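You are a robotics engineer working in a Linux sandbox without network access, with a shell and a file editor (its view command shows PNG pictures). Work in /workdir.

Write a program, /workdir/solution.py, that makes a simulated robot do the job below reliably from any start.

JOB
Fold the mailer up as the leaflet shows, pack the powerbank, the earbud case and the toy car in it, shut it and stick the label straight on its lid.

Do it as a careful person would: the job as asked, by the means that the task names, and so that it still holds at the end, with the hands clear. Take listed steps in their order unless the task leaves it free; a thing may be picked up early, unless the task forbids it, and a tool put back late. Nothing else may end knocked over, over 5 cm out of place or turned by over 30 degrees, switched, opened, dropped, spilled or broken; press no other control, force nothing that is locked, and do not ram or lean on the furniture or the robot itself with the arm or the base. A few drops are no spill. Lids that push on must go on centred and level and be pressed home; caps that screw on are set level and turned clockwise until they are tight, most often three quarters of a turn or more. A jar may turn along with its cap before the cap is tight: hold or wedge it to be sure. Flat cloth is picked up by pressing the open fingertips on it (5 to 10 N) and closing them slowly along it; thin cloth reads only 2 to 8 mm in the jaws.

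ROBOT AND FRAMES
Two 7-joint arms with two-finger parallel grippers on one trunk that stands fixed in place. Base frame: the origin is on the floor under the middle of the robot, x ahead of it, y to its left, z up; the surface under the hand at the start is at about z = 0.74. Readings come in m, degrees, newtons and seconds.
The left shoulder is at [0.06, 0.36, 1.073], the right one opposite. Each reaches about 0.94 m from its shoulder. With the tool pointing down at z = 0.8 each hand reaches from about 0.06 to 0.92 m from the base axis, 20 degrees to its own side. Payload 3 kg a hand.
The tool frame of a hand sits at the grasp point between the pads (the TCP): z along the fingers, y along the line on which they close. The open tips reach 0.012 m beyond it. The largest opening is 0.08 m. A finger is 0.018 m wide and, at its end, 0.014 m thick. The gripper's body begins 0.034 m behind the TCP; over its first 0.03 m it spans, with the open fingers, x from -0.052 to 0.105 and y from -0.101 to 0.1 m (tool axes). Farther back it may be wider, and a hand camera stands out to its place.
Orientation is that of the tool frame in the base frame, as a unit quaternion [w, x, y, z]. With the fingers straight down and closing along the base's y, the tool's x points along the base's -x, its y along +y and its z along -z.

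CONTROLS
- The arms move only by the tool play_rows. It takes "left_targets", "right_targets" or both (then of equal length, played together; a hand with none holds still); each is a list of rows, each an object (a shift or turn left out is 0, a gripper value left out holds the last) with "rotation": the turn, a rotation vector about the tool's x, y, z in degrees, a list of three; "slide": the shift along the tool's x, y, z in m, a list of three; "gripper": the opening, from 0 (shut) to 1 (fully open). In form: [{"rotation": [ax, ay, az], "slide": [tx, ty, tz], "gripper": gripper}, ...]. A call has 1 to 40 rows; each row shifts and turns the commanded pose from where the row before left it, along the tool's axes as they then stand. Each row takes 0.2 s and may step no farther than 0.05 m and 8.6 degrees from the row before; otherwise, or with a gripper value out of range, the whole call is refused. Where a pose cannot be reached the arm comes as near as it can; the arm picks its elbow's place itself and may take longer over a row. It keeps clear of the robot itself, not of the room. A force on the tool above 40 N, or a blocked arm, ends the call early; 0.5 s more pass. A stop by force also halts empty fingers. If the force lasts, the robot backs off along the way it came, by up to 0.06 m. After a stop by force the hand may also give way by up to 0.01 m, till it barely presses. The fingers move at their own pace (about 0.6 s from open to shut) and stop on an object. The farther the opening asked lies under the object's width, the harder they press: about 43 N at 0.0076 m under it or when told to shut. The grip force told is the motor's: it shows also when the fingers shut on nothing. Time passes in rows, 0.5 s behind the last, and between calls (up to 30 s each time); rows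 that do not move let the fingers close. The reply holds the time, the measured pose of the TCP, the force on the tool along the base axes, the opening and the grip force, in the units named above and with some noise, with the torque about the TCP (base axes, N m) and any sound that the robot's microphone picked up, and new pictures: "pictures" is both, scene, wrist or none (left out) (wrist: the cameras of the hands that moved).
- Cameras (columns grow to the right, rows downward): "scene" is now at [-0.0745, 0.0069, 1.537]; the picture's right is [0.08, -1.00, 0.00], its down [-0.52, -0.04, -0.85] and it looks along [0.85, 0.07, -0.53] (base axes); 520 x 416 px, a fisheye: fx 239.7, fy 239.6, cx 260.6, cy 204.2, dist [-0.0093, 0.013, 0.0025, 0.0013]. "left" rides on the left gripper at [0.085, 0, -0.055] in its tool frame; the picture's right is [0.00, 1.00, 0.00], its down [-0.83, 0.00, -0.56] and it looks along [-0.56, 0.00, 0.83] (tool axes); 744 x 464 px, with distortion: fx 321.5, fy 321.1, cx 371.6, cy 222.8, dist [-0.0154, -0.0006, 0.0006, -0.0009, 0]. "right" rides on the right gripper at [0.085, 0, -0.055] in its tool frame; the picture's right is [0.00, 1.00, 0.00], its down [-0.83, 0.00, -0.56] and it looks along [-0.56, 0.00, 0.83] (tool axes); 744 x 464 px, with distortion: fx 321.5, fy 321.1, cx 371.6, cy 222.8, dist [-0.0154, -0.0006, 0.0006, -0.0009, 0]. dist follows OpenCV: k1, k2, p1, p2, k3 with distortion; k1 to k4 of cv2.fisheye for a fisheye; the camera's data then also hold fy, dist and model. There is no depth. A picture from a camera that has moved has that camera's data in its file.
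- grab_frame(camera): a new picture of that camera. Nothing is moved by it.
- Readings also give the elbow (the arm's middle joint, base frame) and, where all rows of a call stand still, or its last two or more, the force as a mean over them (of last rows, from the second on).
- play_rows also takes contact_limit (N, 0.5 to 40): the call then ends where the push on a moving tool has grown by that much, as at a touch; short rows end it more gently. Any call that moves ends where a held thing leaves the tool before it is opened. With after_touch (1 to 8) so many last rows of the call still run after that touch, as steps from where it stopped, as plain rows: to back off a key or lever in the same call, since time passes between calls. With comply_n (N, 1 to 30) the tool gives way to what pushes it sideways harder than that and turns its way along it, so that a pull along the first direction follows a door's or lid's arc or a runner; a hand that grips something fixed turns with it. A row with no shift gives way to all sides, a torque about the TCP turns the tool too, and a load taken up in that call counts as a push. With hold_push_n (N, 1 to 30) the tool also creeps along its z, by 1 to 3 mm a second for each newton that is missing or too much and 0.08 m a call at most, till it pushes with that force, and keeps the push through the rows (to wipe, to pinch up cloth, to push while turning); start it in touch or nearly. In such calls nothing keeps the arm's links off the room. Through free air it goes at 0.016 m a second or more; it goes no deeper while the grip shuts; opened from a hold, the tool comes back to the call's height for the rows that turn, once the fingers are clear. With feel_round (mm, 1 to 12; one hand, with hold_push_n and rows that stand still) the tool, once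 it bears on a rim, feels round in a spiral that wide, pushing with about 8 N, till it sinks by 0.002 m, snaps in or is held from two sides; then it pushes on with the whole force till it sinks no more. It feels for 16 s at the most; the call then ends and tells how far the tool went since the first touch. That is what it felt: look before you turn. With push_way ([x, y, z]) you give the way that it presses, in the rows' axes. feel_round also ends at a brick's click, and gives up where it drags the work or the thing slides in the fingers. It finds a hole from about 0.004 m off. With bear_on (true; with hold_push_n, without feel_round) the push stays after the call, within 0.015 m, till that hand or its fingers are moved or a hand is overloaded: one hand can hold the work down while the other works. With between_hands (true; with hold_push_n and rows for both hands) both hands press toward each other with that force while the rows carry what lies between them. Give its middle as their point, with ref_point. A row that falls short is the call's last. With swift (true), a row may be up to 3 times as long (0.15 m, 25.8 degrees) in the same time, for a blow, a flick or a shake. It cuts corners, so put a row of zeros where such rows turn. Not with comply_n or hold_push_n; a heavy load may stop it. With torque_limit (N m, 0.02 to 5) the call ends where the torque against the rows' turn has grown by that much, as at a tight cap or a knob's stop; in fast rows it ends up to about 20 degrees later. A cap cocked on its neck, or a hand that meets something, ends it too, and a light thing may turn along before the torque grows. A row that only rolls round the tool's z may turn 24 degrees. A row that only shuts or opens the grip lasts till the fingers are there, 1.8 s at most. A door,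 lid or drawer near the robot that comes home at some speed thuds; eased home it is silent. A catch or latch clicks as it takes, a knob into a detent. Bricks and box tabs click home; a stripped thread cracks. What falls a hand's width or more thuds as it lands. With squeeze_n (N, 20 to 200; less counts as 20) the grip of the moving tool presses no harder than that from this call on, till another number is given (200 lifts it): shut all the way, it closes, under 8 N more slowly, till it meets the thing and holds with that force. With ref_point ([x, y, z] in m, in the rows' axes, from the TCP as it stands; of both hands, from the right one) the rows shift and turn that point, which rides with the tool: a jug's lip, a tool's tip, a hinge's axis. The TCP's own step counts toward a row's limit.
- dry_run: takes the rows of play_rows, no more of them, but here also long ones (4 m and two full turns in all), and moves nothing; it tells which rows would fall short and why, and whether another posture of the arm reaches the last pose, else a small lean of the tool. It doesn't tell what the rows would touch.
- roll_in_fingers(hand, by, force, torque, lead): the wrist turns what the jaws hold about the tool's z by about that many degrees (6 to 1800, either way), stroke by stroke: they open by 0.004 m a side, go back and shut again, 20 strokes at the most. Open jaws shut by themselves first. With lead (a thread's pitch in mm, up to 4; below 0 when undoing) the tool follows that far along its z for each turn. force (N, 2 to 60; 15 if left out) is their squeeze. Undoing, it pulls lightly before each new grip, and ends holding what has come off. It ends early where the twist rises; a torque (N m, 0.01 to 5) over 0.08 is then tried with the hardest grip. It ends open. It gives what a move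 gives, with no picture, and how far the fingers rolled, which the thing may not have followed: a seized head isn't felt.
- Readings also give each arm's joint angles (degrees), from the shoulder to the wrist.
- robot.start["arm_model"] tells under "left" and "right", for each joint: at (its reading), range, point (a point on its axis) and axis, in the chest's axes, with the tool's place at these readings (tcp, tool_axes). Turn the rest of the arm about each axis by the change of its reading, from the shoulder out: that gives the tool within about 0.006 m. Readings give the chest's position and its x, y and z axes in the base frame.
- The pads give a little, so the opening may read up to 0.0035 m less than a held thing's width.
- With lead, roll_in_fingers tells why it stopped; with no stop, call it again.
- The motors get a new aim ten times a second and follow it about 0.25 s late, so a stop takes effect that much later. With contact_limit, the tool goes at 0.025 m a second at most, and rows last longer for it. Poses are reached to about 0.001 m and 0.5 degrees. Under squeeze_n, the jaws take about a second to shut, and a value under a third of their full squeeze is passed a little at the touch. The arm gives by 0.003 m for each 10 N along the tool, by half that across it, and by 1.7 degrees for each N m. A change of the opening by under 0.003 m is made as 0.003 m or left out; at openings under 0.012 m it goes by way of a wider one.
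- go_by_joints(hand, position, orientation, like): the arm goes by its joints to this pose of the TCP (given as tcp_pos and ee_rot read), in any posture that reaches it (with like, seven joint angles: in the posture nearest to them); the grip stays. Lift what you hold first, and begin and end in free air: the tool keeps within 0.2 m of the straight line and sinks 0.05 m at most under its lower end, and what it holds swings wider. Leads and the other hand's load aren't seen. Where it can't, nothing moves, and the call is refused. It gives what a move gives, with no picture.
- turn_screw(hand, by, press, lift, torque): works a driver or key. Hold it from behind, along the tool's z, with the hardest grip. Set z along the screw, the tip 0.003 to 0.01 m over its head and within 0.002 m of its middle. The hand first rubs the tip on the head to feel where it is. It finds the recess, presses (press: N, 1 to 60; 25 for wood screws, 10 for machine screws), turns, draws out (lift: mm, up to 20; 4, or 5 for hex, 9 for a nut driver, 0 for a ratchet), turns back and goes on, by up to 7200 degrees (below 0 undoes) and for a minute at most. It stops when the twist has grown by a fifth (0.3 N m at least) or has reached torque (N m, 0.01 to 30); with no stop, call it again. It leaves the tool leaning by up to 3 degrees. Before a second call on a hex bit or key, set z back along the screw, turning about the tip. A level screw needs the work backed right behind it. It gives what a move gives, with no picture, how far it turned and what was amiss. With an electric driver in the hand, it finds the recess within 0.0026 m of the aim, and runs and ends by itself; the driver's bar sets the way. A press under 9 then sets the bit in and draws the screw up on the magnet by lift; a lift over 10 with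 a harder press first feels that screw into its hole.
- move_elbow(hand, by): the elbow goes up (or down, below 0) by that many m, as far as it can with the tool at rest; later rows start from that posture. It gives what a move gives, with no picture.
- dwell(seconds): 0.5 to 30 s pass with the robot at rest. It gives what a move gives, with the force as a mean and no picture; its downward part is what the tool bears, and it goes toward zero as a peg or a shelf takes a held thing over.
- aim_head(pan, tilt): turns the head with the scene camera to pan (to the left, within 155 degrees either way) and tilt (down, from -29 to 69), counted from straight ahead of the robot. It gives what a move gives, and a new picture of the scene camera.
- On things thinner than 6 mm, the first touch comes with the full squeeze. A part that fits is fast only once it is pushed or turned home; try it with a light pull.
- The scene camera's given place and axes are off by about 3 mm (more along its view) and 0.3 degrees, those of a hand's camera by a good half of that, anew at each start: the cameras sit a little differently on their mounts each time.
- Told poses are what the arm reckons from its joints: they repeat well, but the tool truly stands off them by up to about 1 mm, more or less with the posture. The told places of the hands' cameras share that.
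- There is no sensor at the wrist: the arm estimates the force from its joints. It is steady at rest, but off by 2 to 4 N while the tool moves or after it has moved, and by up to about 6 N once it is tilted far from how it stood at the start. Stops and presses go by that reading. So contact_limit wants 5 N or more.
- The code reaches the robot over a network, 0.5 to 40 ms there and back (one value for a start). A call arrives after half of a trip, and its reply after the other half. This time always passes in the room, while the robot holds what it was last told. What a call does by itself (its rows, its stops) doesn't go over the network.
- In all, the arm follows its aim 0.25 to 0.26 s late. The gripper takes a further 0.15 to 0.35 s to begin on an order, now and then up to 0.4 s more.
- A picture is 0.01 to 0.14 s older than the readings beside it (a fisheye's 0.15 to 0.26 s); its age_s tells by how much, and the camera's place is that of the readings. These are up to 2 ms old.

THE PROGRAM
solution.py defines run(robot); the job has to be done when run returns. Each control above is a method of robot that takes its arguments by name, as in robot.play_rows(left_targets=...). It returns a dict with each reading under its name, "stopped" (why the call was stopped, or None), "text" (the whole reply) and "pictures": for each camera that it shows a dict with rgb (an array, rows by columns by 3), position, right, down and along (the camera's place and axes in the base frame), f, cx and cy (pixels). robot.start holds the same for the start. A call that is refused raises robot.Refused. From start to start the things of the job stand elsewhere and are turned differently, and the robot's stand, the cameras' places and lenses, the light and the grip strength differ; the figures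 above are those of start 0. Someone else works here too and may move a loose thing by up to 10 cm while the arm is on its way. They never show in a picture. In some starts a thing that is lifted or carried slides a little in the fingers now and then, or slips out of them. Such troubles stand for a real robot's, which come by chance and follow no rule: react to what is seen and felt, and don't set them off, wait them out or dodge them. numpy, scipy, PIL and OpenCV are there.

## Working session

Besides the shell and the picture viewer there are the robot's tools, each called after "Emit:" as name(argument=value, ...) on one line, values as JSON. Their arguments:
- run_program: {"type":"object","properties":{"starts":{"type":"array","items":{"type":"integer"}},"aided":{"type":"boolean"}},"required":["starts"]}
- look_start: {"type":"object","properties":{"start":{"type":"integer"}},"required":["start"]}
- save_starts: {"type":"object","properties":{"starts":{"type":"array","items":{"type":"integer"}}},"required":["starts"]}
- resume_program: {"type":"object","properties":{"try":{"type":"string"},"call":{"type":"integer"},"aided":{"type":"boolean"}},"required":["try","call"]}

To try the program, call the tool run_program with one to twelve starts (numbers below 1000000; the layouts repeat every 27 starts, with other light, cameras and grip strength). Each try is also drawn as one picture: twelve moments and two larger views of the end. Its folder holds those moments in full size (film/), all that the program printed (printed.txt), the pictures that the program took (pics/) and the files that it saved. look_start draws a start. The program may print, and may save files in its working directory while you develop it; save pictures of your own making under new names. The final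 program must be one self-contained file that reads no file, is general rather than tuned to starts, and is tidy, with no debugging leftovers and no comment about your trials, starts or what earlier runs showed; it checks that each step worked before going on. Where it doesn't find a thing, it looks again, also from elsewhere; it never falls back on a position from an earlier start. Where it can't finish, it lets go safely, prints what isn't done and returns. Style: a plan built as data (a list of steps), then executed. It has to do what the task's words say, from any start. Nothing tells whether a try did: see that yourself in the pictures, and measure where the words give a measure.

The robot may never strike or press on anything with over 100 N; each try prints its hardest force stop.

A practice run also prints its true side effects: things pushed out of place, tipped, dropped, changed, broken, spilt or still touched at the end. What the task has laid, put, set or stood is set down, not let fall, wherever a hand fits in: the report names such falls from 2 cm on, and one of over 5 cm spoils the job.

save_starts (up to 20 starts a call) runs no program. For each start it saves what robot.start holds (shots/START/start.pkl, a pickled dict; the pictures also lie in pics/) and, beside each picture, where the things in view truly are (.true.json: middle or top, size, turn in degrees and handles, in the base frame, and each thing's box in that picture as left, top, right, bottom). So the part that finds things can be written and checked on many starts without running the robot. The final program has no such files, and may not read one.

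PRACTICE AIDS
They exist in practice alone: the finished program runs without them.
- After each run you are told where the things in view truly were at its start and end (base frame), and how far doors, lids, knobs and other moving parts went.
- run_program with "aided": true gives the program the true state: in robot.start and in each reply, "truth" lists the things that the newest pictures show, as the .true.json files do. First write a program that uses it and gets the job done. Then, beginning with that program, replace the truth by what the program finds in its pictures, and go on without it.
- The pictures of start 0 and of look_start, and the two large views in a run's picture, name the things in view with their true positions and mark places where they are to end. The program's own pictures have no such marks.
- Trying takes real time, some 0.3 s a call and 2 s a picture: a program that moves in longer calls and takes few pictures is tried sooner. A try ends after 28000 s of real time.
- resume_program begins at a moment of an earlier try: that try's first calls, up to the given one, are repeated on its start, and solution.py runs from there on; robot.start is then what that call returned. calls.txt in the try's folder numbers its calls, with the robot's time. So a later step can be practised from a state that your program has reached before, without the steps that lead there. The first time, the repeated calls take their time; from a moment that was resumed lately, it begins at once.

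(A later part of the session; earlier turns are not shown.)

```bash
cd /workdir && cat src/f_fold.py src/g_pack.py
```

```text
# ----------------------------------------------------------------------------------- folding the box

BESIDE = tool((270, -30, 130), 0, 10)
AWAY = tool((300, 0, 250), 80)
DOUBLE_WALL = 9.2   # thickness of a side wall with the ears inside it
BACK_CREASE = np.array([0, 59, MID])


def hold_down(hand, u, v, force, yaw=90, lean=0, gap=OPEN, above=100):
    """Pin the card to the table with the fingertips; the push lasts until the hand moves on."""
    def over(height):
        return tool((u, v, CARD + height), yaw, lean, at=(9 if lean else 0, 0, TIP), gap=gap)

    hand.go(over(above), over(20))
    hand.go(over(4), pace=8)
    hand.go(over(-force * GIVE), pace=1.2)


def front_grip(u, lean=0, depth=52):
    """Poses of jaws that straddle the front wall from above, by the wall's angle."""
    def grip(angle, height=depth, gap=0):
        point = (u, -59 - height * cosd(angle), MID + height * sind(angle))
        return tool(point, 90, lean, angle - 90, (0, 0, 0), gap)
    return grip


def take_front_wall(job, hand, grip):
    """Pinch the front wall, drawing it up a little on the way. Gives the angle at which it is then held."""
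    angle = min(job.angles['front wall'] + 10, 87)
    hand.go(grip(angle, 85, 48).moved(50 * Z), grip(angle, 85, 48))
    hand.go(grip(angle, gap=48), *[grip(angle, gap=gap) for gap in sweep(36, 12, 6)], pace=10)
    hand.pinch()
    return angle


def leave_front_wall(hand, grip, angle):
    hand.grip(40)
    hand.go(grip(angle, 85, 40), grip(angle, 85, 40).moved(40 * Z))


def slide_box(job, goal):
    """Slide the half-folded box by its front wall to a place where there is room for the next fold."""
    off = goal.inverse() * job.box
    if np.linalg.norm(off.p) > 15 or abs(off.yaw) > 5:
        hand, grip = job.hand(RIGHT), front_grip(-30, depth=54)
        job.hand(LEFT, goal).go(AWAY)
        angle = take_front_wall(job, hand, grip)
        job.box = hand.frame = goal
        hand.go(grip(angle, 54.5), pace=10)
        leave_front_wall(hand, grip, angle)


def under_front_wall(v, w, lean=7):
    return tool((-25, v, w), -8, lean, at=(-9, 47, TIP), gap=OPEN)


def lift_front_wall(job):
    """Catch the front wall from below, where it overhangs the table, and give it a first bend."""
    hand, holder = job.hands(RIGHT)
    hold_down(holder, 74, 84, 24, lean=14)
    hand.go(under_front_wall(-130, 100), under_front_wall(-130, -10))
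    hand.go(under_front_wall(-115.5, -10), pace=3)
    hand.follow(lambda a: under_front_wall(ramp(a, 20, 60, -52.5, -57) - 63 * cosd(a), 63 * sind(a) - 10),
                sweep(2, 68, 3), pace=4)
    hand.follow(lambda a: under_front_wall(-59 - 63 * cosd(a), 63 * sind(a) - 12), sweep(60, 30, 10), pace=10)
    hand.go(under_front_wall(-132, 12), under_front_wall(-132, 90), pace=15)
    holder.rise(60)


def crease_front_wall(job):
    """Fold the front wall far over, as the card springs half of the way back."""
    def on_face(a):
        reach = ramp(a, 90, 140, 55, 50)
        v, w = -59 - reach * cosd(a) - MID * sind(a), MID + reach * sind(a) - MID * cosd(a)
        return under_front_wall(v, w, ramp(a, 110, 140, 7, 4))

    hand, holder = job.hands(RIGHT)
    hold_down(holder, 50, 200, 26, lean=8)
    hand.go(under_front_wall(-132, 100), under_front_wall(-130, 10))
    hand.follow(lambda a: under_front_wall(-59 - 62 * cosd(a), 63 * sind(a) - 8), sweep(17, 87, 5), pace=6)
    hand.follow(on_face, [*sweep(95, 125, 5), *sweep(127, 143, 2)], pace=6)
    hand.follow(on_face, sweep(143, 53, 10), pace=10)
    hand.go(under_front_wall(-120, 90))
    holder.rise(60)


def start_back_crease(job):
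    """Swing the base up against the pinned lid, so that the back wall afterwards stands off the table."""
    hand, holder = job.hands(RIGHT)
    grip = front_grip(85, lean=6)
    angle = take_front_wall(job, hand, grip)
    swung = partial(grip(angle).turned, BACK_CREASE, -X)
    hold_down(holder, 86, 159, 18)
    hand.follow(swung, sweep(2, 64, 2))
    hand.follow(swung, sweep(61, 1, 3))
    holder.follow(partial(holder.aim.turned, BACK_CREASE, X), sweep(1, 23, 2), pace=5)
    holder.go(holder.aim.moved(60 * Z), tool((170, 120, 150), 90), pace=20)
    hand.follow(swung, sweep(2, 18, 2))
    hand.grip(48)
    hand.go(grip(angle, 100, 48).turned(BACK_CREASE, -X, 18))


def under_lid(angle, bend=10, below=0, out=0):
    """Shut fingers reaching in from the side under the far end of the lid, by the back wall's angle."""
    slope = angle + bend
    clear = (11.7 if slope < 90 else -15.3) * cosd(slope) + FINGER * sind(slope) + MID + below
    v = 59 + 63 * cosd(angle) + 137 * cosd(slope) + clear * sind(slope)
    w = MID + 63 * sind(angle) + 137 * sind(slope) - clear * cosd(slope)
    point = np.array([87, v, w])
    return tool(point + out * X, -90, 50, at=(0, 0, -3), gap=0).turned(point, Z, ramp(angle, 20, 130, -20, 18))


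def crease_back_wall(job):
    """Carry the lid up and over the base, which folds the back wall."""
    hand, holder = job.hands(LEFT)
    rest = job.angles['back wall'] + 4
    hand.go(tool((220, 130, 190), gap=0), tool((180, 200, 170), -90, 40))
    hold_down(holder, 40, -32, 18, yaw=0, above=140)
    hand.go(under_lid(rest, 0, 12, 40), under_lid(rest, 0, 12), pace=15)
    hand.follow(under_lid, sweep(rest - 8, 89, 3), pace=12)
    hand.follow(under_lid, sweep(87, 27, 5), pace=20)
    holder.rise(80)
    hold_down(holder, 215, 0, 22, gap=74, above=80)
    hand.follow(under_lid, [*sweep(30, 120, 3), *sweep(123, 137, 2)], pace=12)
    hand.follow(under_lid, sweep(133, 48, 5), pace=20)
    hand.go(under_lid(48, out=90))
    hand.go(tool((260, 60, 180)))
    holder.rise(100)


def on_ear(end, wall, ear, reach=43):
    """A point low on an ear's outer face, and the way in which the ear is pushed there."""
    up, inward = np.array([0, end * cosd(wall), sind(wall)]), np.array([0, -end * sind(wall), cosd(wall)])
    way = cosd(ear) * inward - sind(ear) * X
    return np.array([100, 59 * end, MID]) + 17 * up + reach * (cosd(ear) * X + sind(ear) * inward) - MID * way, way


def crease_ears(job, side):
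    """Fold both ears of one side flat onto their walls, so that they come to rest at right angles."""
    def at_back_ear(ear, yields=7):
        point, way = on_ear(BACK, job.angles['back wall'] + yields * cosd(ear), ear, ramp(ear, 0, 60, 48, 43))
        if not yields:
            return pushing(point, way, 0, 6, 0, 44, -1)
        return pushing(point, way, ramp(ear, 35, 125, 90, 0), ramp(ear, 30, 100, 25, 6), ramp(ear, 0, 90, 20, 0), 44, -1)

    def at_front_ear(ear, yields=9):
        point, way = on_ear(FRONT, job.angles['front wall'] + yields * cosd(ear), ear)
        return pushing(point, way, 0, 20, ramp(ear, 30, 90, -10, 0), 0)

    hand, holder = job.hands(side)
    hold_down(holder, 200, 0, 22, lean=8, gap=74)
    hand.go(at_back_ear(0).moved((25, 0, 90)), at_back_ear(-20).moved((25, 0, 5)))
    hand.go(at_back_ear(-20).moved((4, 0, 0)), pace=15)
    hand.follow(at_back_ear, sweep(-10, 171, 5), pace=8)
    hand.follow(partial(at_back_ear, yields=0), sweep(162, 70, 10), pace=15)
    hand.rise(90, pace=15)
    hand.go(at_front_ear(-40).moved(90 * Z), at_front_ear(-40).moved(55 * Z))
    hand.go(at_front_ear(-40), at_front_ear(-20), pace=15)
    hand.follow(at_front_ear, sweep(-15, 171, 5), pace=8)
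    hand.follow(partial(at_front_ear, yields=0), sweep(162, 65, 10), pace=15)
    hand.rise(90, pace=15)
    holder.rise(60)


def on_side_panel(wall, roll, reach):
    """A point on the underside of a side panel's inner wall, and the way in which it is pushed there."""
    def ray(angle):
        return np.array([cosd(angle), 0, sind(angle)])

    way = ray(wall + roll + 90)
    ridge = np.array([103, 0, MID]) + 63 * ray(wall) + 7 * ray(wall + roll / 2)
    return ridge + reach * ray(wall + roll) - MID * way, way


def under_side_panel(wall, roll=0, out=0):
    return tool(on_side_panel(wall, roll, 61)[0] + (out, -38, 0), -90, 45, at=(9, 47, -5), gap=OPEN)


def behind_side_panel(wall, roll=12, reach=45):
    point, way = on_side_panel(wall, roll, reach)
    lean = ramp(wall, 45, 90, 45, 14) - ramp(roll, 12, 80, 0, 14)
    return pushing(point + Y * ramp(wall, 45, 80, -38, 0), way, ramp(wall, 45, 88, -90, 0), lean, 0, OPEN, 1)


def wait_beside_panel(hand):
    hand.go(BESIDE, under_side_panel(45, out=70), under_side_panel(14, out=28))


def raise_flat_panel(hand, holder, top):
    """Tip the held box back, slip a finger under the side panel, set the box down and bring the panel up."""
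    tipped = partial(holder.aim.turned, np.array([0, 59, 0]), -X)
    holder.follow(tipped, sweep(0, 16, 2))
    hand.go(under_side_panel(14, out=3), pace=10)
    holder.follow(tipped, sweep(16, -0.5, 1.5))
    hand.go(*[under_side_panel(a, ramp(a, 13, 30, 0, 12)) for a in sweep(14, 35, 3)],
            *map(behind_side_panel, sweep(39, top, 3)), pace=8)


def crease_side_wall(job, side):
    """Fold a side panel up once; it then stays high enough to be caught without tipping the box."""
    hand, holder = job.hands(side)
    grip = front_grip(24, lean=-8)
    wait_beside_panel(hand)
    angle = take_front_wall(job, holder, grip)
    holder.follow(grip, sweep(angle, angle + 5, 3))
    raise_flat_panel(hand, holder, 87)
    hand.go(*[behind_side_panel(a, ramp(a, 40, 87, 0, 12)) for a in sweep(84, 32, 4)],
            under_side_panel(28, out=40), pace=12)
    leave_front_wall(holder, grip, angle + 5)
    hand.go(under_side_panel(45, out=70), BESIDE)


def over_inner_wall(roll):
    """Open jaws astride the side wall, one fingertip steering the inner wall down into the box."""
    def ray(angle):
        return np.array([-sind(angle), 0, cosd(angle)])

    ridge = np.array([103, 0, 63 + MID]) + 7 * ray(np.interp(roll, [90, 135, 155, 178], [70, 100, 100, 68]))
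    point = ridge + 45 * ray(roll) + MID * ray(roll - 90)
    lean = np.interp(roll, [100, 150, 160, 180], [0, 15, 15, 0])
    gap = (ramp(roll, 100, 135, 130, 105) - point[0] + 17.5 * sind(lean)) / cosd(lean) + max(0, 26 * sind(lean) - 2)
    gap = min(gap, OPEN)
    return tool(point, 0, -lean, at=(0, gap / 2, TIP), gap=gap)


def roll_over(hand):
    """Roll the upright side panel over the ears, squeeze it double and push its tabs into their slots."""
    astride, both_in = over_inner_wall(180).opened(None).moved(2 * Z), hand.arms.clicks + 2
    hand.follow(lambda roll: behind_side_panel(91, roll, np.interp(roll, [12, 80, 90], [45, 53, 51])),
                sweep(15, 90, 5), pace=8)
    hand.follow(over_inner_wall, sweep(93, 150, 3))
    hand.go(*map(over_inner_wall, sweep(152, 176, 2)), astride.opened(DOUBLE_WALL - 1.4))
    for depth in (10, 11.5, 13):
        # Under a light grip the fingers slide down until the hand bears on the ridge; leaning in rolls that down.
        low = astride.moved(-depth * Z)
        hand.pinch(7, 13)
        hand.grip(DOUBLE_WALL - 0.7)
        hand.go(low, pace=0.7)
        if hand.arms.clicks < both_in:
            hand.follow(partial(low.turned, low.p, -Y), sweep(0.5, 6, 0.5))
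        if hand.arms.clicks >= both_in:
            hand.grip(40)
            hand.rise(120)
            return
        hand.go(astride, pace=2)
    raise Trouble('the tabs have not clicked into their slots')


def on_ears(wall, lift=0, out=0):
    """Open jaws that reach in level from the side; the rear finger lies on the highest corner of the back ear."""
    radius, angle = 64.85 + lift, wall + 27.6
    point = np.array([101 + out, 59 + radius * cosd(angle), MID + radius * sind(angle)])
    return tool(point, -90, 90, at=(-9, 34.5, 8), gap=58).turned(point, Z, -9).turned(point, Y, -1)


def lock_first_side(job, side):
    """One hand keeps front and back wall upright by the far ears, while the other rolls its side wall over."""
    hand, holder = job.hands(side)
    grip, leaning = front_grip(30), job.angles['back wall']
    # The walls stay a little short of upright, so that the side panel passes the lid's wing.
    upright = 85
    holder.go(tool((215, -20, 140), 0, 10, gap=58), on_ears(upright, 30, 70))
    angle = take_front_wall(job, hand, grip)
    hand.follow(partial(grip, height=51.5), sweep(angle, upright + 1, 3.5))
    holder.go(on_ears(leaning, 14, 25), on_ears(leaning, 6), pace=10)
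    holder.go(on_ears(leaning, -2.5), pace=1.2)
    holder.follow(partial(on_ears, lift=-2.5), sweep(leaning, upright, 1.5))
    holder.rise(-1)
    leave_front_wall(hand, grip, upright)
    wait_beside_panel(hand)
    if holder.measured.p[2] - holder.aim.p[2] < 1:
        raise Trouble('the ears have slipped from under the fingers')
    hand.go(under_side_panel(16))
    hand.go(*map(under_side_panel, sweep(16, 34, 3)),
            *[behind_side_panel(a, ramp(a, 40, 87, 0, 12)) for a in sweep(39, 90, 3)], pace=8)
    holder.rise(-1.5)
    roll_over(hand)
    holder.go(on_ears(upright, 10), on_ears(upright, 30, 70), pace=15)
    holder.go(BESIDE)


def lock_second_side(job, side):
    hand, holder = job.hands(side)
    grip = front_grip(72, lean=36, depth=53)
    wait_beside_panel(hand)
    angle = take_front_wall(job, holder, grip)
    raise_flat_panel(hand, holder, 90)
    roll_over(hand)
    leave_front_wall(holder, grip, angle)


# ------------------------------------------------------------------------------------------- packing

def is_packed(job, thing):
    """Whether the left hand's camera sees the thing inside the folded box."""
    view = TopView(job.eyes.picture('left'), job.box.p, (200, 250), 2, CARD + thing.size[2])
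    inside = view.painted([job.box.outer(rectangle(-93, 93, -57, 57))])
    area = (view.masks[thing.colour] & inside).sum() * view.cell ** 2
    return job.angles['left inner wall'] > 60 and area > 0.4 * thing.size[0] * thing.size[1]


def pack(job, thing, u):
    """Bring a thing in from the side, below the open lid, and set it down as deep as the hand fits."""
    job.hand(RIGHT).go(AWAY)
    hand = job.hand(LEFT)
    hand.go(tool((290, -15, max(hand.aim.p[2], CARRY))))
    lowest = 23.5 if thing is POWERBANK else 25.5
    carry(job, thing, job.box, [(290, -15, CARRY), (-u, -15, CARRY), (-u, 1, 90), (-u, 1, 45), (-u, 1, lowest)])
    hand.go(tool((-u, -15, 200), pitch=12, gap=OPEN))
    if not is_packed(job, thing):
        job.things[thing] = job.find(thing)
        raise Trouble(f'the {thing.name} is not in the box')
```

```bash
cd /workdir && cat src/h_shut.py src/i_label.py src/j_plan.py
```

```text
# ---------------------------------------------------------------------------------- shutting the lid

LID_CREASE = np.array([0, 60, 63 + MID])
FLAP_CREASE = LID_CREASE + 114.5 * Z


def crease_flap(job):
    """Pinch the tuck flap from the side and turn it forward."""
    def on_flap(angle, gap=0, out=0):
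        pose = tool(FLAP_CREASE + (78 + out, 0, 42 + 0.3 * out), -90, 84, at=(0, 0, 0), gap=gap)
        pose = pose.turned(FLAP_CREASE, X, angle).moved(-Z * ramp(angle, 0, 10, 0, 1.2))
        return pose.turned(LID_CREASE, X, job.lid_tilt + ramp(angle, 0, 15, 0, 9))

    hand = job.hand(RIGHT)
    hand.go(tool((250, 0, 220), 0, 20), on_flap(0, 50, 50))
    hand.go(on_flap(0, 50), pace=20)
    hand.pinch()
    hand.follow(on_flap, sweep(4, 92, 4))
    hand.follow(on_flap, sweep(92, 47, 5))
    hand.grip(24)
    hand.go(on_flap(45, 24, 50), tool((250, 0, 220), 0, 20))


def on_wing(angle, height, reach):
    """A point on the outer face of a wing of the upright lid."""
    along, outward = np.array([cosd(angle), -sind(angle), 0]), np.array([sind(angle), cosd(angle), 0])
    return LID_CREASE + (92, -0.5, height) + reach * along + MID * outward


def crease_wing(job, side):
    """Curl a wing forward with one finger while the other backs the lid; the other hand holds the box."""
    def curling(angle, out=0, lid_yields=0):
        edge = ramp(angle, 85, 95, FINGER, 0)
        point = on_wing(angle, 78, 36 + edge)
        gap = LID_CREASE[1] - point[1] + ramp(angle, 90, 115, 17.5, 2.5) if angle > 90 else 54
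        forward = np.interp(angle, [0, 20, 50, 95], [0, lid_yields, lid_yields, 0])
        return tool(point + (out, -forward, 0), -90, 75, at=(9, -gap / 2 - edge, TIP), gap=gap)

    def on_side_wall(w):
        return tool((100, -38 - 0.15 * (w - 44), w), pitch=-12, at=(0, 0, 0), gap=34)

    hand, holder = job.hands(side)
    away = tool((230, -60, 150), gap=34)
    holder.go(away, on_side_wall(110), on_side_wall(75))
    holder.go(on_side_wall(44), pace=10)
    holder.pinch(5, 14)
    hand.go(tool((260, 20, 220), 0, 20), tool((240, 90, 200), -45, 30), curling(-20, 50), curling(-20))
    hand.follow(partial(curling, lid_yields=10), sweep(-10, 104, 5))
    hand.go(*map(curling, sweep(96, 32, 8)), curling(25, 50), tool((250, 30, 200), -15, 30))
    holder.grip(34)
    holder.go(on_side_wall(100), away)


def tuck_wings(job):
    """Squeeze both wings in and bring the lid half down, until they are caught between the side walls."""
    def on_lid(wing, lid=0, back=0, gap=52):
        point = on_wing(wing, 80, 36)
        pose = tool(point, -90, 90, at=(0, -gap / 2, TIP + back), gap=gap)
        return pose.turned(point, Z, 18).turned(point, X, 53).turned(LID_CREASE, X, lid)

    def both(poses):
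        together(hands, [poses, poses])

    hands = job.hands(RIGHT)
    away = tool((240, 40, 190), -15, 30)
    both([away, on_lid(30, back=50, gap=62)])
    both([on_lid(30, back=back, gap=62) for back in (30, 10, 0)])
    both([on_lid(wing, gap=62) for wing in sweep(34, 98, 4.3)])
    both([on_lid(98)])
    both([on_lid(98, lid) for lid in sweep(2, 50, 2.3)])
    both([on_lid(wing, 50) for wing in sweep(95, 78, 3.5)])
    both([on_lid(78, 50, back, 75) for back in (0, 3, 6, 10, 20, 40, 60, 80)])
    both([on_lid(78, 50, 100).moved(40 * Z), away])


def shut_lid(job):
    """Bend the flap in between two fingers, lead it behind the front wall and press the lid home."""
    def ray(angle):
        return np.array([0, -sind(angle), cosd(angle)])

    def on_lid(lid):
        return crease + 80 * ray(lid) + MID * ray(lid - 90)

    def pressing(lid, pitch=0, gap=60):
        return tool(on_lid(lid), 90, 0, pitch, (0, -gap / 2, TIP), gap)

    def bending(lid, flap):
        span = crease + 114.5 * ray(lid) + 33 * ray(lid + flap) + MID * ray(lid + flap - 90) - on_lid(lid)
        return pressing(lid, np.degrees(np.arctan2(span[2], -span[1])), np.linalg.norm(span))

    def behind_box(v, back=0):
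        point = np.array([64, v, 56])
        return tool(point, -90, 76, at=(9, -FINGER, TIP + back), gap=0).turned(point, Z, 20)

    hand, backstop = job.hands(RIGHT)
    crease = np.array([-15, 59, 63 + MID])
    backstop.go(tool((240, 60, 150), -45, 30, gap=0), behind_box(80, 60), behind_box(70))
    backstop.go(behind_box(61.5), pace=3)
    hand.go(bending(35, 50).moved(70 * Z), bending(35, 50).moved(10 * Z))
    hand.follow(lambda lid: bending(lid, 50), sweep(35, 50, 3), pace=5)
    hand.follow(partial(bending, 50), sweep(52, 111, 2.9))
    hand.follow(lambda lid: bending(lid, ramp(lid, 64, 70, 111, 108)), sweep(51, 70, 1))
    hand.follow(lambda t: bending(70 + 6 * t, 108 - 40 * t), sweep(0.1, 1, 0.1))
    backstop.go(behind_box(70), behind_box(80, 80), tool((240, 60, 150), -45, 30))
    hand.follow(pressing, (80, 88, 91), pace=1.5)
    hand.go(pressing(93), pace=1)
    hand.follow(pressing, sweep(90, 72, 2))
    hand.rise(60)


# ----------------------------------------------------------------------------------------- labelling

LID_TOP = 63.4
LABEL_PLACE = 1                                       # v of the label's middle on the lid
SHOWN_AT = np.array([0, -10, 150])                    # where the fingertips show the label to the other hand
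PEELING_POSTURES = ((96, -72, -115, 141, -141, 24, -32), (114, 74, -65, 155, 149, 32, 28), (50, 22, 0, 130, -100, 35, 52))
LAYING_POSTURE = (50, 22, 0, 130, -100, 35, 52)


def at_label(v, w, gap=0, roll=90):
    """Jaws that point ahead and down, one above the other."""
    return tool((0, v, w), roll, pitch=-45, gap=gap)


def on_label(u, v, height):
    """Shut fingers that come down on the lid from behind and outside."""
    point = np.array([u, v, LID_TOP + height])
    return tool(point, 90, 30, at=(9, 0, TIP), gap=0).turned(point, Z, 40)


def see_label(job):
    """Measure the label on the feeder from close above."""
    for _ in range(3):
        hand = job.hand(RIGHT, on_table(*job.label.p[:2]))
        hand.go(tool((0, 30, 260), gap=OPEN), tool((0, 30, 170), pitch=10))
        picture = job.eyes.picture('right')
        seen = find_block(picture, LABEL, FEEDER_TOP, middle=job.label.p, half=(170, 170), cell=1)
        seen = seen and refine_label(picture, seen.moved(FEEDER_TOP * Z))
        job.label = on_table(*seen.p[:2], seen.yaw) if seen else job.find(LABEL, FEEDER_TOP)
        if seen:
            return
    raise Trouble('the label is not to be seen on the feeder')


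def face_feeder(hand):
    """Put the arm in a posture from which it reaches the label. Gives the roll of the jaws that goes with it."""
    for posture, roll in product(PEELING_POSTURES, (90, -90)):
        with suppress(Trouble):
            hand.swing(at_label(-50, 170, roll=roll), posture)
            if hand.can_reach([at_label(v, w, roll=roll) for v, w in ((-55, 78), (-28, 78), (-22, 110), (0, 190))]):
                return roll
    raise Trouble('the feeder is out of reach')


def see_held_label(job):
    """Hold the label over the box and measure with the other hand's camera how it hangs in the fingers."""
    hand, helper = job.hands(RIGHT)
    roll = 90 if hand.aim.R[2, 1] < 0 else -90
    expected = job.box * Pose(SHOWN_AT + 27 * Y).turned(SHOWN_AT, X, -50)
    views = [on_label(*place).opened(OPEN) for place in ((120, 110, 90), (130, 130, 115), (145, 95, 100))]
    helper.go(views[0])
    hand.swing(at_label(-10, 200, roll=roll), LAYING_POSTURE[:6] + (LAYING_POSTURE[6] + roll - 90,))
    hand.go(at_label(*SHOWN_AT[1:], roll=roll), pace=12)
    for view in views:
        helper.go(view)
        label = refine_label(job.eyes.picture('left'), expected, (16, 8, 4, 3), hanging=True)
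        if label:
            return job.box.inverse() * label
    raise Trouble('the label is not in the fingers')


def peel_label(job):
    """Pinch the end of the label that juts out of the feeder, lift it off and bring it to the box."""
    see_label(job)
    hand = job.hand(RIGHT, job.label)
    grip = partial(at_label, roll=face_feeder(hand))
    hand.go(grip(-55, 78, 30), pace=20)
    hand.go(grip(-28, 78, 30), pace=5)
    hand.go(grip(-26, 81, 16), grip(-26, 81, 16), grip(-25, 84, 16))
    hand.grip(0)
    hand.go(grip(-24, 92), grip(-20, 110), pace=3)
    hand.go(grip(0, 190), pace=12)
    job.measure(job.angles, cameras=('left',))
    job.held_label = see_held_label(job)


def lay_label(job):
    """Touch the label's far edge down on the lid and roll it on toward the fingers."""
    def rolled(slope):
        far_edge = np.array([0, LABEL_PLACE + 43, LID_TOP + 1.1])
        reach = 43 - tips[1] - 2.3 * ((48 - slope) / 38) ** 2
        return straight.moved(far_edge + reach * np.array([0, -cosd(slope), sind(slope)]) - SHOWN_AT)

    hand, helper = job.hands(RIGHT)
    label, job.held_label = job.held_label, None
    if not label:
        raise Trouble('the label has left the fingers')
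    tips = label.inner(SHOWN_AT)
    straight = hand.aim.turned(SHOWN_AT, label.R[:, 2], np.degrees(np.arcsin(label.R[0, 1]))).moved(tips[0] * X)
    hand.go(rolled(48).moved(12 * Z), pace=8)
    hand.follow(rolled, sweep(48, 9, 3), pace=3)
    helper.go(on_label(60, 70, 50), on_label(18, LABEL_PLACE + 30, 8), pace=15)
    helper.go(on_label(18, LABEL_PLACE + 30, -3.5), pace=1.2)
    hand.go(*[rolled(9).moved(gap / 2 * np.array([0, cosd(45), sind(45)])).opened(gap) for gap in (8, 14, 20, 20, 20)])
    start = hand.aim
    hand.go(start.moved((0, -7, 3)), start.moved((0, -37, 6)), pace=2)
    hand.go(start.moved((0, -47, 34)), start.moved((120, -40, 110)), pace=20)
    helper.rise(20, pace=5)


def press_label(job):
    """Press the label on along its whole length."""
    hand = job.hand(LEFT)
    for v in (30, 0, -30):
        def over(height):
            return tool((0, LABEL_PLACE + v, LID_TOP + height), gap=20)

        hand.go(over(25))
        hand.go(over(5), pace=6)
        hand.go(over(-4.5), pace=1.2)
        hand.go(over(25), pace=6)


def check_label(job):
    for camera in SIDE.values():
        picture = job.eyes.picture(camera)
        label = refine_label(picture, job.box * Pose((0, LABEL_PLACE, LID_TOP)), (12, 6, 3))
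        if label and abs(wrap(label.yaw - job.box.yaw)) < 5:
            return
    raise Trouble('the label does not lie flat and straight on the lid')


# ------------------------------------------------------------------------------------------ the plan

# `creases` gives, for each crease that a step moves, the least, usual and greatest angle that it may leave.
# `test` checks what else the step should have brought about. A step that has neither checks itself.
Step = namedtuple('Step', 'name action creases test', defaults=(None, None))


def ears_in(side):
    return {f'{SIDE[side]} front ear': (70, 88, 175), f'{SIDE[side]} back ear': (70, 88, 175),
            'front wall': (40, 62, 120), 'back wall': (35, 54, 120)}


def side_locked(side):
    return {f'{SIDE[side]} outer wall': (82, 90, 98), f'{SIDE[side]} wall top': (50, 80, 110),
            f'{SIDE[side]} inner wall': (70, 99, 130), 'front wall': (76, 88, 104), 'back wall': (76, 89, 104)}


PLAN = [
    Step('survey the table', survey),
    Step('clear the work area', clear_work_area),
    Step('lay the blank square at the edge', square_blank),
    Step('calibrate the hand cameras', calibrate_cameras, {}),
    Step('lift the front wall', lift_front_wall, {'front wall': (12, 26, 120)}),
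    Step('crease the front wall', crease_front_wall, {'front wall': (52, 71, 120)}),
    Step('make room behind the blank', lambda job: slide_box(job, job.room.for_back_fold), {}),
    Step('start the back crease', start_back_crease, {'back wall': (8, 16, 120), 'base': (-4, 16, 60)}),
    Step('crease the back wall', crease_back_wall, {'back wall': (48, 66, 120), 'base': (-4, 0, 4)}),
    Step('make room beside the box', lambda job: slide_box(job, job.room.for_work), {}),
    Step('fold the right ears in', partial(crease_ears, side=RIGHT), ears_in(RIGHT)),
    Step('fold the left ears in', partial(crease_ears, side=LEFT), ears_in(LEFT)),
    Step('crease the right wall', partial(crease_side_wall, side=RIGHT), {'right outer wall': (22, 40, 96)}),
    Step('roll the right wall over', partial(lock_first_side, side=RIGHT), side_locked(RIGHT)),
    Step('roll the left wall over', partial(lock_second_side, side=LEFT), side_locked(LEFT)),
    Step('pack the powerbank', partial(pack, thing=POWERBANK, u=4), {}),
    Step('pack the earbud case', partial(pack, thing=EARBUD_CASE, u=-42), {}),
    Step('pack the toy car', partial(pack, thing=TOY_CAR, u=46), {}),
    Step('crease the tuck flap', crease_flap, {'tuck flap': (30, 46, 100)}),
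    Step('crease the right wing', partial(crease_wing, side=RIGHT), {'right lid wing': (34, 50, 100)}),
    Step('crease the left wing', partial(crease_wing, side=LEFT), {'left lid wing': (34, 50, 100)}),
    Step('tuck the wings in', tuck_wings,
         {'lid': (14, 25, 96), 'right lid wing': (68, 85, 110), 'left lid wing': (68, 85, 110)}),
    Step('shut the lid', shut_lid, {'lid': (83, 91, 100), 'tuck flap': (70, 88, 120)}),
    Step('peel the label off', peel_label),
    Step('lay the label on the lid', lay_label, {}, check_label),
    Step('press the label on', press_label, {'lid': (83, 91, 100)}, check_label),
]


def check(job, step):
    """See in new pictures whether the step has done what it should."""
    creases = step.creases or {}
    job.limits.update({name: (least, greatest) for name, (least, _, greatest) in creases.items()})
    job.look({name: usual for name, (_, usual, _) in creases.items()})
    for name, (least, _, greatest) in creases.items():
        if not least <= job.angles[name] <= greatest:
            raise Trouble(f'the {name} stands at {job.angles[name]:.0f} degrees')
    if step.test:
        step.test(job)


def perform(job, step):
    """Do one step and check it, up to three times. Gives the last trouble if it never worked."""
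    for _ in range(3):
        try:
            step.action(job)
            if step.creases is not None:
                check(job, step)
            return None
        except Trouble as trouble:
            last_trouble = trouble
        job.let_go()
        with suppress(Trouble):
            if job.room:
                check(job, step)
            if step.creases or step.test:
                return None
    return last_trouble


def run(robot):
    job = Job(robot)
    for index, step in enumerate(PLAN):
        trouble = perform(job, step)
        if trouble:
            print(f'Gave up ({trouble}). Not done:', '; '.join(step.name for step in PLAN[index:]))
            return
```

```bash
cd /workdir && cat dev/harness.py && cat build && cat dev/lp.py && cat dev/ed.py && cat sum tr logs
```

```text
# ============ dev harness
import pickle, base64, time, traceback, zlib
np.set_printoptions(precision=1, suppress=True, linewidth=200)
def log(*a):
    with open('log.txt', 'a') as f: print(*a, file=f)
SKIP = ('stops so far', 'clock', 'left_', 'right_', 'left joints', 'right joints', 'chest', 'head pan')
class Spy:
    def __init__(s, r): s.r, s.Refused, s.start, s.n, s.peak, s.trace = r, r.Refused, r.start, CFG.get('call', 0), 0, []
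    def __getattr__(s, name):
        def call(**k):
            s.n += 1
            try: out = getattr(s.r, name)(**k)
            except s.Refused as e: log('  ! refused', s.n, name, str(e)[:300]); raise
            if name != 'grab_frame':
                e = [l[:330] for l in out['text'].split('\n') if l.strip() and not l.startswith(SKIP)]
                if e and name != 'go_by_joints' and e != ['every row is in reach'] or out.get('stopped'): log('  !', s.n, name, e)
            if 'left_tcp_pos' in out:
                s.trace.append((s.n, STEP[0], {'call': (name, k), **{k: v for k, v in out.items() if k not in ('pictures', 'truth', 'text')}}))
                if CFG.get('film') and name == 'play_rows':
                    for c in CFG['film'].split(): s.r.grab_frame(camera=c); s.n += 1
            elif 'truth' in out and out['truth']: TRUTH.update({t['name']: t for t in out['truth']})
            return out
        return call
STEP, TRUTH, DATA = [''], {}, []
ab = lambda n: ''.join(w[0] for w in n.split()).upper()
def show(box, angles):
    return '(%.1f %.1f %.1f) ' % (*box.p[:2], box.yaw) + ' '.join('%s=%.0f' % (ab(n), a) for n, a in angles.items() if abs(a) > 1.5)
def true_state(job, guess=None):
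    box, angles = job.box, dict(guess or job.angles)
    if 'mailer' in TRUTH:
        t = TRUTH['mailer']
        box = on_table(*np.array(t['centre'][:2]) * 1000, t['yaw']) * Pose((0, -59 * (1 - cosd(t['tilt'])), 0))
        angles['base'] = t['tilt']
    angles.update({n[7:]: t['now'] for n, t in TRUTH.items() if n.startswith('mailer ') and 'now' in t})
    for end, e in ((FRONT, 'front'), (BACK, 'back')):
        for side, s in SIDE.items():
            t = TRUTH.get(f'mailer {s} {e} ear')
            if t and f'mailer {e} wall' not in TRUTH:
                up = box.R.T @ t['axis'] * -side * end
                a = np.degrees(np.arctan2(up[2], up[1] * end)) + end * angles.get('base', 0)
                angles[f'{e} wall'] = a; TRUTH[f'mailer {e} wall'] = {'now': a}
    return box, angles
_measure, _picture = Job.measure, Eyes.picture
SHOTS = []
def picture(s, camera):
    p = _picture(s, camera); SHOTS.append((camera, s.robot.n, p.data)); return p
Eyes.picture = picture
SHARE, _match = [0], match_edges
def match_edges(*a):
    out = _match(*a); SHARE[0] = out[1]; return out
def measure(job, *a, **k):
    TRUTH.clear(); SHOTS[:] = SHOTS[len(SHOTS) - len(k.get('earlier', ())):]; before = (job.box.p, job.box.yaw, dict(job.angles)); t0 = time.process_time(); failed = None
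    ok = True
    if CFG.get('vision'):
        ok = _measure(job, *a, **k)
        log('    seen', show(job.box, job.angles), 'q%.2f' % SHARE[0], *(['mounts', *[np.r_[m.p, Rotation.from_matrix(m.R).as_rotvec(degrees=True) * 10] for n, m in job.eyes.mounts.items() if n != 'scene']] if 'earlier' in k else []))
    else:
        for c in k.get('cameras', ('left', 'right')): job.eyes.picture(c)
    if TRUTH:
        if CFG.get('truth', True) and ('mailer' not in TRUTH or sum(n.startswith('mailer ') for n in TRUTH) < 16): job.eyes.picture('scene')
        box, angles = true_state(job, None if CFG.get('vision') and not failed else a[0])
        if CFG.get('vision'): log('      err', '%.1f %.1f %.1f' % (*(job.box.p - box.p)[:2], wrap(job.box.yaw - box.yaw)) if 'mailer' in TRUTH else '', *['%s%+.0f' % (ab(n), job.angles[n] - angles[n]) for n in CREASES if abs(job.angles[n] - angles[n]) > 2.5])
        else: log('    true', show(box, angles), '' if 'mailer' in TRUTH else 'NO POSE')
        if CFG.get('truth', True): job.box, job.angles = box, {n: angles[n] for n in job.angles}
    DATA.append(dict(step=STEP[0], before=before, args=a, limits=dict(job.limits), mounts={n: P2(f) for n, f in job.eyes.mounts.items()}, truth=dict(TRUTH), hands={h: (job.arms.measured(h).p, job.arms.measured(h).R, job.arms.reply[h + '_width']) for h in SIDE.values()},
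                     shots=[(c, n, {**d, 'rgb': cv2.imencode('.png', d['rgb'])[1]}) for c, n, d in SHOTS]))
    pickle.dump(DATA[-1], open('look%02d.pkl' % len(DATA), 'wb'))
    return ok
Job.measure = measure
P2 = lambda f: f and (f.p, f.R)
def state(job):
    return dict(box=P2(job.box), label=P2(job.label), angles=job.angles, limits=job.limits, clicks=job.arms.clicks, things={t.name: P2(f) for t, f in job.things.items()},
                mounts={n: P2(f) for n, f in job.eyes.mounts.items()},
                room=job.room and {k: P2(v) for k, v in vars(job.room).items() if isinstance(v, Pose)})
_init, _perform, _run = Job.__init__, perform, run
def init(job, robot):
    if 'left_tcp_pos' not in robot.start: robot.start = robot.dwell(seconds=0.5)
    _init(job, robot)
    if CFG.get('state'):
        s = pickle.loads(base64.b64decode(CFG['state'])); P = lambda t: t and Pose(*t)
        job.box, job.label = P(s['box']), P(s['label']); job.angles.update(s['angles']); job.limits.update(s.get('limits', {})); job.arms.clicks = s.get('clicks', 0)
        job.things = {t: P(s['things'][t.name]) for t in THINGS if t.name in s['things']}
        job.eyes.mounts.update({n: P(f) for n, f in s.get('mounts', {}).items()})
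        job.room = Room.__new__(Room); vars(job.room).update({k: P(v) for k, v in (s.get('room') or {}).items()})
    exec(CFG.get('setup', ''), globals(), {'job': job})
Job.__init__ = init
def perform(job, step):
    r = job.arms.robot; STEP[0] = step.name; k = len(r.trace)
    log('==', step.name, 'call', r.n, 't%.0f' % job.arms.reply['clock'])
    pickle.dump(state(job), open('state%04d.pkl' % r.n, 'wb'))
    try: return _perform(job, step)
    finally:
        pickle.dump(r.trace, open('trace.pkl', 'wb')); pickle.dump(state(job), open('state%04d.pkl' % r.n, 'wb'))
        if step.action is survey and job.room: log('    edge', job.room.edge, *[f.p[:2] for f in (job.room.at_edge, job.room.for_back_fold, job.room.for_work, job.box)], '%.0f' % job.box.yaw)
_let_go = Job.let_go
def let_go(job):
    e = LAST[0]
    log('  TROUBLE call', job.arms.robot.n, str(e)[:110], [(f.name, f.lineno) for f in traceback.extract_tb(e.__traceback__)[1:4]],
        *['%s %s' % (h.name[0], h.measured.p) for h in job.hands(RIGHT, job.box or on_table(480, 0))]); _let_go(job)
Job.let_go = let_go
LAST = [None]
def _tinit(s, *a): Exception.__init__(s, *a); LAST[0] = s
Trouble.__init__ = _tinit
def run(robot):
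    exec(CFG.get('plan', ''), globals())
    try: _run(Spy(robot))
    except Trouble: pass
    except Exception: log(traceback.format_exc())
    log('END')
def steps(a='', b=None):
    i = next(i for i, s in enumerate(PLAN) if s.name.startswith(a)); j = next(i for i, s in enumerate(PLAN) if s.name.startswith(b)) if b else 99
    return PLAN[i:j + 1]
def tab(job, side, note=''):
    TRUTH.clear(); s = SIDE[side]; r = job.arms.reply; names = [f'mailer {s} {n}' for n in ('outer wall', 'wall top', 'inner wall')]
    for c in (s, 'scene', SIDE[-side]):
        if not all(n in TRUTH for n in names): job.arms.robot.grab_frame(camera=c)
    a = [TRUTH.get(n, {}).get('now', np.nan) for n in names]; c = np.radians(np.cumsum(a))
    log('   ', note, a, 'tab %.2f %.2f' % (103 + np.dot([63, 7, 64], np.cos(c)), 1.4 + np.dot([63, 7, 64], np.sin(c))), job.hand(side).measured.p, np.array(r[s + '_ft_force']), 'w%.2f g%.0f' % (job.hand(side).width, r[s + '_grip_force']), 'clicks', job.arms.clicks)
#!/usr/bin/env python3
"""./build final | ./build [vision=1] [truth=0] [from=RUN:CALL] [plan="PLAN[:]=steps('a','b')"] [setup=code] [film='scene'] [extra=file]"""
import sys,glob,base64
src=''.join(open(f).read() for f in sorted(glob.glob('/workdir/src/*.py')))
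if sys.argv[1:]!=['final']:
    cfg=dict(a.split('=',1) for a in sys.argv[1:])
    for k in ('vision','truth','call'):
        if k in cfg: cfg[k]=int(cfg[k])
    if 'from' in cfg:
        run,call=cfg.pop('from').split(':'); d,=glob.glob(f'/workdir/runs/{run}') or glob.glob(f'/workdir/runs/{run}*'); cfg['call']=int(call)
        cfg['state']=base64.b64encode(open(d+'/state%04d.pkl'%int(call),'rb').read()).decode()
    src+='\nCFG = '+repr(cfg)+open('/workdir/dev/harness.py').read()
    if 'extra' in cfg: src+=open(cfg['extra']).read()
compile(src,'s','exec'); open('/workdir/solution.py','w').write(src)
from kk import *
LAY=pickle.load(open('lay.pkl','rb'))
def with_swivel(h,T,q,goal):
    for i in range(200):
        s=swivel(h,q)
        if abs(s-goal)<1: break
        a,S,P,A=fk(h,q); J=np.vstack([np.cross(A,a-P).T,A.T]); n=np.linalg.svd(J)[2][-1]
        if (swivel(h,q+.1*n)-s)*(goal-s)<0: n=-n
        q=step(h,q+2*n,T)
    return q
def run(h,q,poses):
    Q=[]
    for T in poses: q=step(h,q,T,12); Q.append(q)
    return np.array(Q)
def path(ps):
    o=[ps[0]]
    for p in ps[1:]: o+=o[-1].toward(p,25,6)
    return o
def margin(Q):
    m=np.minimum(Q-arm.RANGE[:,0],arm.RANGE[:,1]-Q); m[:,3]=99; i,j=np.unravel_index(m.argmin(),m.shape)
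    return m[i,j],j+1,Q[:,3].max(),max(fk('right',q)[2][3][1] for q in Q[::3])*1000
if __name__=='__main__':
  for k in sorted(range(27),key=lambda k:LAY[k]['label'][0]):
    x,y,a=LAY[k]['label']; F=on_table(x*1000,y*1000,a); B=on_table(520,np.clip(y*1000+430,20,216)); T0=on_table(x*1000,y*1000)*tool((0,30,170),pitch=10)
    q0=nearest('right',T0,arm.HOME['right']); out=[]
    for roll in (90,-90):
      for sw in (20,40,60):
        ps=[T0]+[F*at_label(v,w,roll=roll) for v,w in ((-50,150),(-55,78),(-24,86),(-20,110),(0,190))]+[B*at_label(v,w,roll=roll) for v,w in ((-10,190),(-23,76),(-60,82))]
        m=margin(run('right',with_swivel('right',T0,q0,sw),path(ps))); out.append('%4d:%d %3d%5d'%m)
    print('%2d %4d %4d %4d'%(k,x*1000,y*1000,a),*out,sep=' |')
def sub(path,*pairs):
    p='/workdir/src/'+path if '/' not in path else path; s=open(p).read()
    for a,b in zip(pairs[::2],pairs[1::2]):
        assert s.count(a)>=1,('missing',a); s=s.replace(a,b)
    open(p,'w').write(s)
def cut(path,a,b,new=''):
    p='/workdir/src/'+path if '/' not in path else path; s=open(p).read(); i=s.index(a); j=s.index(b,i+1) if b else len(s)
    open(p,'w').write(s[:i]+new+s[j:])
#!/usr/bin/env python3
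# ./sum [batch] : one block per start with the oddities only
import sys,glob,re,os,numpy as np
b=sys.argv[1] if sys.argv[1:] else sorted(os.listdir('/workdir/runs'))[-1].split('_')[0]
os.system('date')
for d in sorted(glob.glob(f'/workdir/runs/{b}*')):
    if not os.path.exists(d+'/log.txt'): continue
    L=open(d+'/log.txt').read().split('\n'); step=''; E=[]; Q=[]; out=[]
    for l in L:
        if l.startswith('=='): step=l[3:]
        elif l.startswith('      err'):
            m=re.match(r'\s+err (\S+) (\S+) (\S+)',l)
            if m and m[1][-1].isdigit() and m[1][0] in '-0123456789': E.append([float(x) for x in m.groups()])
        elif l.startswith('    seen'): Q.append(float(re.search(r' q(\d\.\d+)',l)[1])); seen=l
        elif l.strip() and not l.startswith(('    edge','END')) and not l.endswith("['heard: click, click']"):
            l=re.sub(r"the force on the tool |\(the readings are from after the stop\)|; the commanded pose.*?['\"]|play_rows |stopped in ",'',l); out.append(f'  [{step[:22]}] {l.strip()[:230]}')
    E=np.array(E[4:] or [[0,0,0]])
    print('##',d[14:],'|',step,'| err',E.mean(0).round(1)[:2],abs(E).max(0),'q',min(Q or [0]),open(d+'/printed.txt').read()[:90].strip() if os.path.exists(d+'/printed.txt') else ''); print('\n'.join(out)) if out else 0
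#!/usr/bin/env python3
# ./tr run stepprefix|a-b
import sys,glob,pickle,numpy as np
for d in sorted(glob.glob('/workdir/runs/'+sys.argv[1])):
  print('#',d[14:])
  for n,s,r in pickle.load(open(d+'/trace.pkl','rb')):
    a=sys.argv[2]
    if (int(a.split('-')[0])<=n<=int(a.split('-')[1])) if a[0].isdigit() else s.startswith(a):
        f=lambda v,k:' '.join(k%x for x in v)
        print(n,*['%s[%s] f[%s] w%.0f'%(h[0].upper(),f(np.array(r[h+'_tcp_pos'])*1000-(0,0,740),'%.1f'),f(r[h+'_ft_force'],'%.0f'),r[h+'_width']*1000)+(' J[%s]'%f(r[h+'_joint angles'],'%.0f') if len(sys.argv)>3 else '') for h in ('left','right')])
#!/bin/bash
# ./logs [lines] [width] : tails of the newest batch (env RUN)
b=${RUN:-$(ls /workdir/runs | tail -1 | cut -d_ -f1)}; date
for d in /workdir/runs/$b*; do echo "#### $(basename $d)"; cat $d/log.txt 2>/dev/null | tail -n ${1:-6} | cut -c1-${2:-330}; cat $d/printed.txt 2>/dev/null | cut -c1-400; done
```

```bash
cd /workdir && cat dev/kk.py dev/grid.py dev/lib.py; ls dev; ls runs | tail -20
```

```text
"""kinematic evaluation with the min-norm controller"""
from lib import *
import arm, mock
M=arm.M
KK={h:[(np.array([[0,-a[2],a[1]],[a[2],0,-a[0]],[-a[1],a[0],0]])) for a in M[h]['axis']/np.linalg.norm(M[h]['axis'],axis=1,keepdims=True)] for h in M}
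KK={h:(np.array(k),np.array(k)@np.array(k)) for h,k in KK.items()}
def fk(h,q):
    m=M[h]; d=np.radians(q-m['at']); S=np.eye(3)+np.sin(d)[:,None,None]*KK[h][0]+(1-np.cos(d))[:,None,None]*KK[h][1]
    T=np.zeros((7,4,4)); T[:,:3,:3]=S; T[:,:3,3]=m['point']-(S@m['point'][...,None])[...,0]; T[:,3,3]=1; T[0,2,3]+=1.0728
    for i in range(1,7): T[i]=T[i-1]@T[i]
    R=T[:,:3,:3]; return R[6]@m['tcp']+T[6,:3,3],R[6]@m['tool_axes'].T,(R@m['point'][...,None])[...,0]+T[:,:3,3],(R@m['axis'][...,None])[...,0]
def step(h,q,T,n=6):
    for i in range(n):
        a,S,P,A=fk(h,q); e=np.r_[T.p/1000-a,cv2.Rodrigues(T.R@S.T)[0].ravel()]
        if abs(e).max()<1e-3: break
        r=a-P; J=np.vstack([(A[:,[1,2,0]]*r[:,[2,0,1]]-A[:,[2,0,1]]*r[:,[1,2,0]]).T,A.T]); dq=J.T@np.linalg.solve(J@J.T+1e-6*np.eye(6),e)
        q=q+np.degrees(dq)/max(1,abs(dq).max()/.12)
    return q
def nearest(h,T,like):
    like=np.array(like,float); q=step(h,like,T,80)
    for i in range(25): q=step(h,q+np.clip(.5*(like-q),-8,8),T,20)
    return q
class Fake:
    class Refused(Exception): pass
    def __init__(s):
        s.P={'left':on_table(500,360)*tool((0,0,300),gap=80),'right':on_table(500,-360)*tool((0,0,300),gap=80)}; s.rec=[]
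        s.Q={h:nearest(h,s.P[h],arm.HOME[h]) for h in s.P}; s.start=s.reply(); s.where=''
    def reply(s):
        r={'stopped':None,'text':'click every row is in reach'}
        for h,p in s.P.items(): r.update({h+'_tcp_pos':(p.p+1.5*Z*(len(s.rec)>0))/1000,h+'_ee_rot':mock.wq(p.R),h+'_width':.0055,h+'_joint angles':s.Q[h],h+'_ft_force':[0,0,0]})
        return r
    def tag(s):
        f=sys._getframe(); t=''
        while f:
            if '/src/' in f.f_code.co_filename and f.f_code.co_name not in('perform','run','<lambda>','attempt'): t=f'{f.f_code.co_name[:8]}:{f.f_lineno}'
            f=f.f_back
        return t
    def go_by_joints(s,hand,position,orientation,like):
        w,x,y,z=orientation; s.P[hand]=Pose(np.array(position)*1000,Rotation.from_quat([x,y,z,w]).as_matrix(),s.P[hand].gap); s.Q[hand]=nearest(hand,s.P[hand],like)
        s.rec.append((dict(s.P),dict(s.Q),s.tag())); return s.reply()
    def play_rows(s,left_targets=None,right_targets=None,**k):
        T={h:t for h,t in (('left',left_targets),('right',right_targets)) if t}; tag=s.tag()
        for i in range(len(next(iter(T.values())))):
            for h,t in T.items():
                assert np.linalg.norm(t[i]['slide'])<=.05 and np.linalg.norm(t[i]['rotation'])<=8.6
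                s.P[h]=s.P[h]*Pose(np.array(t[i]['slide'])*1000,rot(t[i]['rotation'],1),t[i].get('gripper',s.P[h].gap/80)*80); s.Q[h]=step(h,s.Q[h],s.P[h])
            s.rec.append((dict(s.P),dict(s.Q),tag))
        return s.reply()
    def dry_run(s,**k): return s.reply()
    def dwell(s,**k): return s.reply()
def swivel(h,q):
    a,S,P,A=fk(h,q); ax=P[4]-P[1]; ax/=np.linalg.norm(ax); e=P[3]-P[1]; up=Z-ax*ax[2]
    return np.degrees(np.arctan2(e@np.cross(ax,up),e@up))*(1 if h=='right' else -1)   # + = outward
def judge(rec):
    out={}
    for h in ('left','right'):
        Q=np.array([r[1][h] for r in rec]); mg=np.minimum(Q-arm.RANGE[:,0],arm.RANGE[:,1]-Q); mg[:,3]=Q[:,3]-20; i,j=np.unravel_index(mg.argmin(),mg.shape); k=Q[:,3].argmax()
        sw=[swivel(h,q) for q in Q[::4]]
        out[h[0]]=dict(lim=round(mg[i,j]),j=j+1,at=rec[i][2],j4=round(Q[k,3]),at4=rec[k][2],sw=(round(min(sw)),round(max(sw))),end=Q[-1].round().astype(int).tolist())
    out['gap']=min((round(g*1000),n,r[2]) for r in rec[::3] for g,n in [arm.gap(arm.spheres('left',r[1]['left']),arm.spheres('right',r[1]['right']))])
    return out
def brief(o): return ' | '.join('%s J4 %d %-12s J%d m%-3d sw%4d%4d'%(h,o[h]['j4'],o[h]['at4'],o[h]['j'],o[h]['lim'],*o[h]['sw']) for h in 'lr')+' | gap %d %s %s'%o['gap']
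STEPS=[('lift_front_wall',{}),('crease_front_wall',{}),('start_back_crease',{'front wall':71}),('crease_back_wall',{'back wall':16}),('crease_ears,1',{'back wall':66}),('crease_ears,-1',{'back wall':56,'front wall':64}),
 ('crease_side_wall,1',{'front wall':58,'back wall':48}),('lock_first_side,1',{'front wall':63}),('lock_second_side,-1',{'front wall':87,'back wall':87}),('crease_flap',{'back wall':91}),('crease_wing,1',{}),('crease_wing,-1',{}),('tuck_wings',{}),('shut_lid',{'lid':40})]
def new(place):
    r=Fake(); job=Job(r); job.box=on_table(*place); job.measure=lambda *a,**k:None; return r,job
def one(place,k,like=None):
    r,job=new(place)
    for n,a in STEPS[:k+1]: job.angles.update(a)
    job.look()
    if like is not None:
        for h in job.hands(RIGHT): h.swing(h.aim,mirror(like[h.side],h.side))
    r.rec=[]; name,*args=n.split(','); eval(f'{name}(job,{",".join(args)})')
    if k+1<len(STEPS): job.angles.update(STEPS[k+1][1])
    job.look(); return r.rec
def mirror(q,side): return np.array(q,float)
from kk import *
like=(20,-15,0,155,25,35,-85)
PL={0:[(350,20),(400,20),(550,20),(380,80)],2:[(400,0),(420,0),(420,100),(400,20),(390,60),(440,85),(460,60),(540,60),(390,110),(470,125)],4:[(480,0),(490,30),(520,20),(500,70),(520,130),(540,200),(560,200),(560,20)]}
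for k,(n,_) in enumerate(STEPS):
    if k in PL: pl=PL[k]; print(' '*20,*[str(p).ljust(17) for p in pl])
    if sys.argv[1:] and str(k) not in sys.argv[1:]: continue
    O=[judge(one(p,k,{1:like,-1:like})) for p in pl]
    def f(o):
        a=max('lr',key=lambda h:o[h]['j4']); b=min('lr',key=lambda h:o[h]['lim'])
        return ('%s%d %s%d:%d g%d'%(a,o[a]['j4'],b,o[b]['j'],o[b]['lim'],o['gap'][0])).ljust(17)
    print(n.ljust(20),*map(f,O))
import sys,glob,pickle,json,time,os; sys.path.insert(0,'/workdir/dev')
for _f in sorted(glob.glob('/workdir/src/*.py')): exec(compile(open(_f).read(),_f,'exec'))
from vis import loadpic
np.set_printoptions(precision=1,suppress=True,linewidth=200)
LAY=pickle.load(open('/workdir/dev/lay.pkl','rb'))
def pic(path): return Picture(re.search('scene|left|right',path).group(),loadpic(path),Pose((0,0,0)))
def err(f,t,per=180,off=90):
    return None if f is None else np.array([*(f.p[:2]-np.array(t[:2])*1000),wrap(f.yaw+off-t[2],per)]).round().astype(int).tolist()
arm.py
base.py
boxed.py
e1.py
e2.py
e3.py
e4.py
e5.py
ed.py
fold.py
foot.py
grid.py
harness.py
k1.py
k2.py
kin.py
kk.py
lay.pkl
lay.py
lay2.py
lay3.py
lib.py
looks.py
lp.py
m1.py
m2.py
mk
mock.py
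mrun.py
ns.py
t.py
t_room.py
tl.py
top.py
vis.py
x.py
054_start4
055_start26
056_start0
056_start1
056_start19
056_start22
056_start26
056_start8
057_start0
058_start0
059_start0
060_start0
061_start0
061_start1
061_start19
061_start22
061_start26
061_start8
062_start0
063_start0
```

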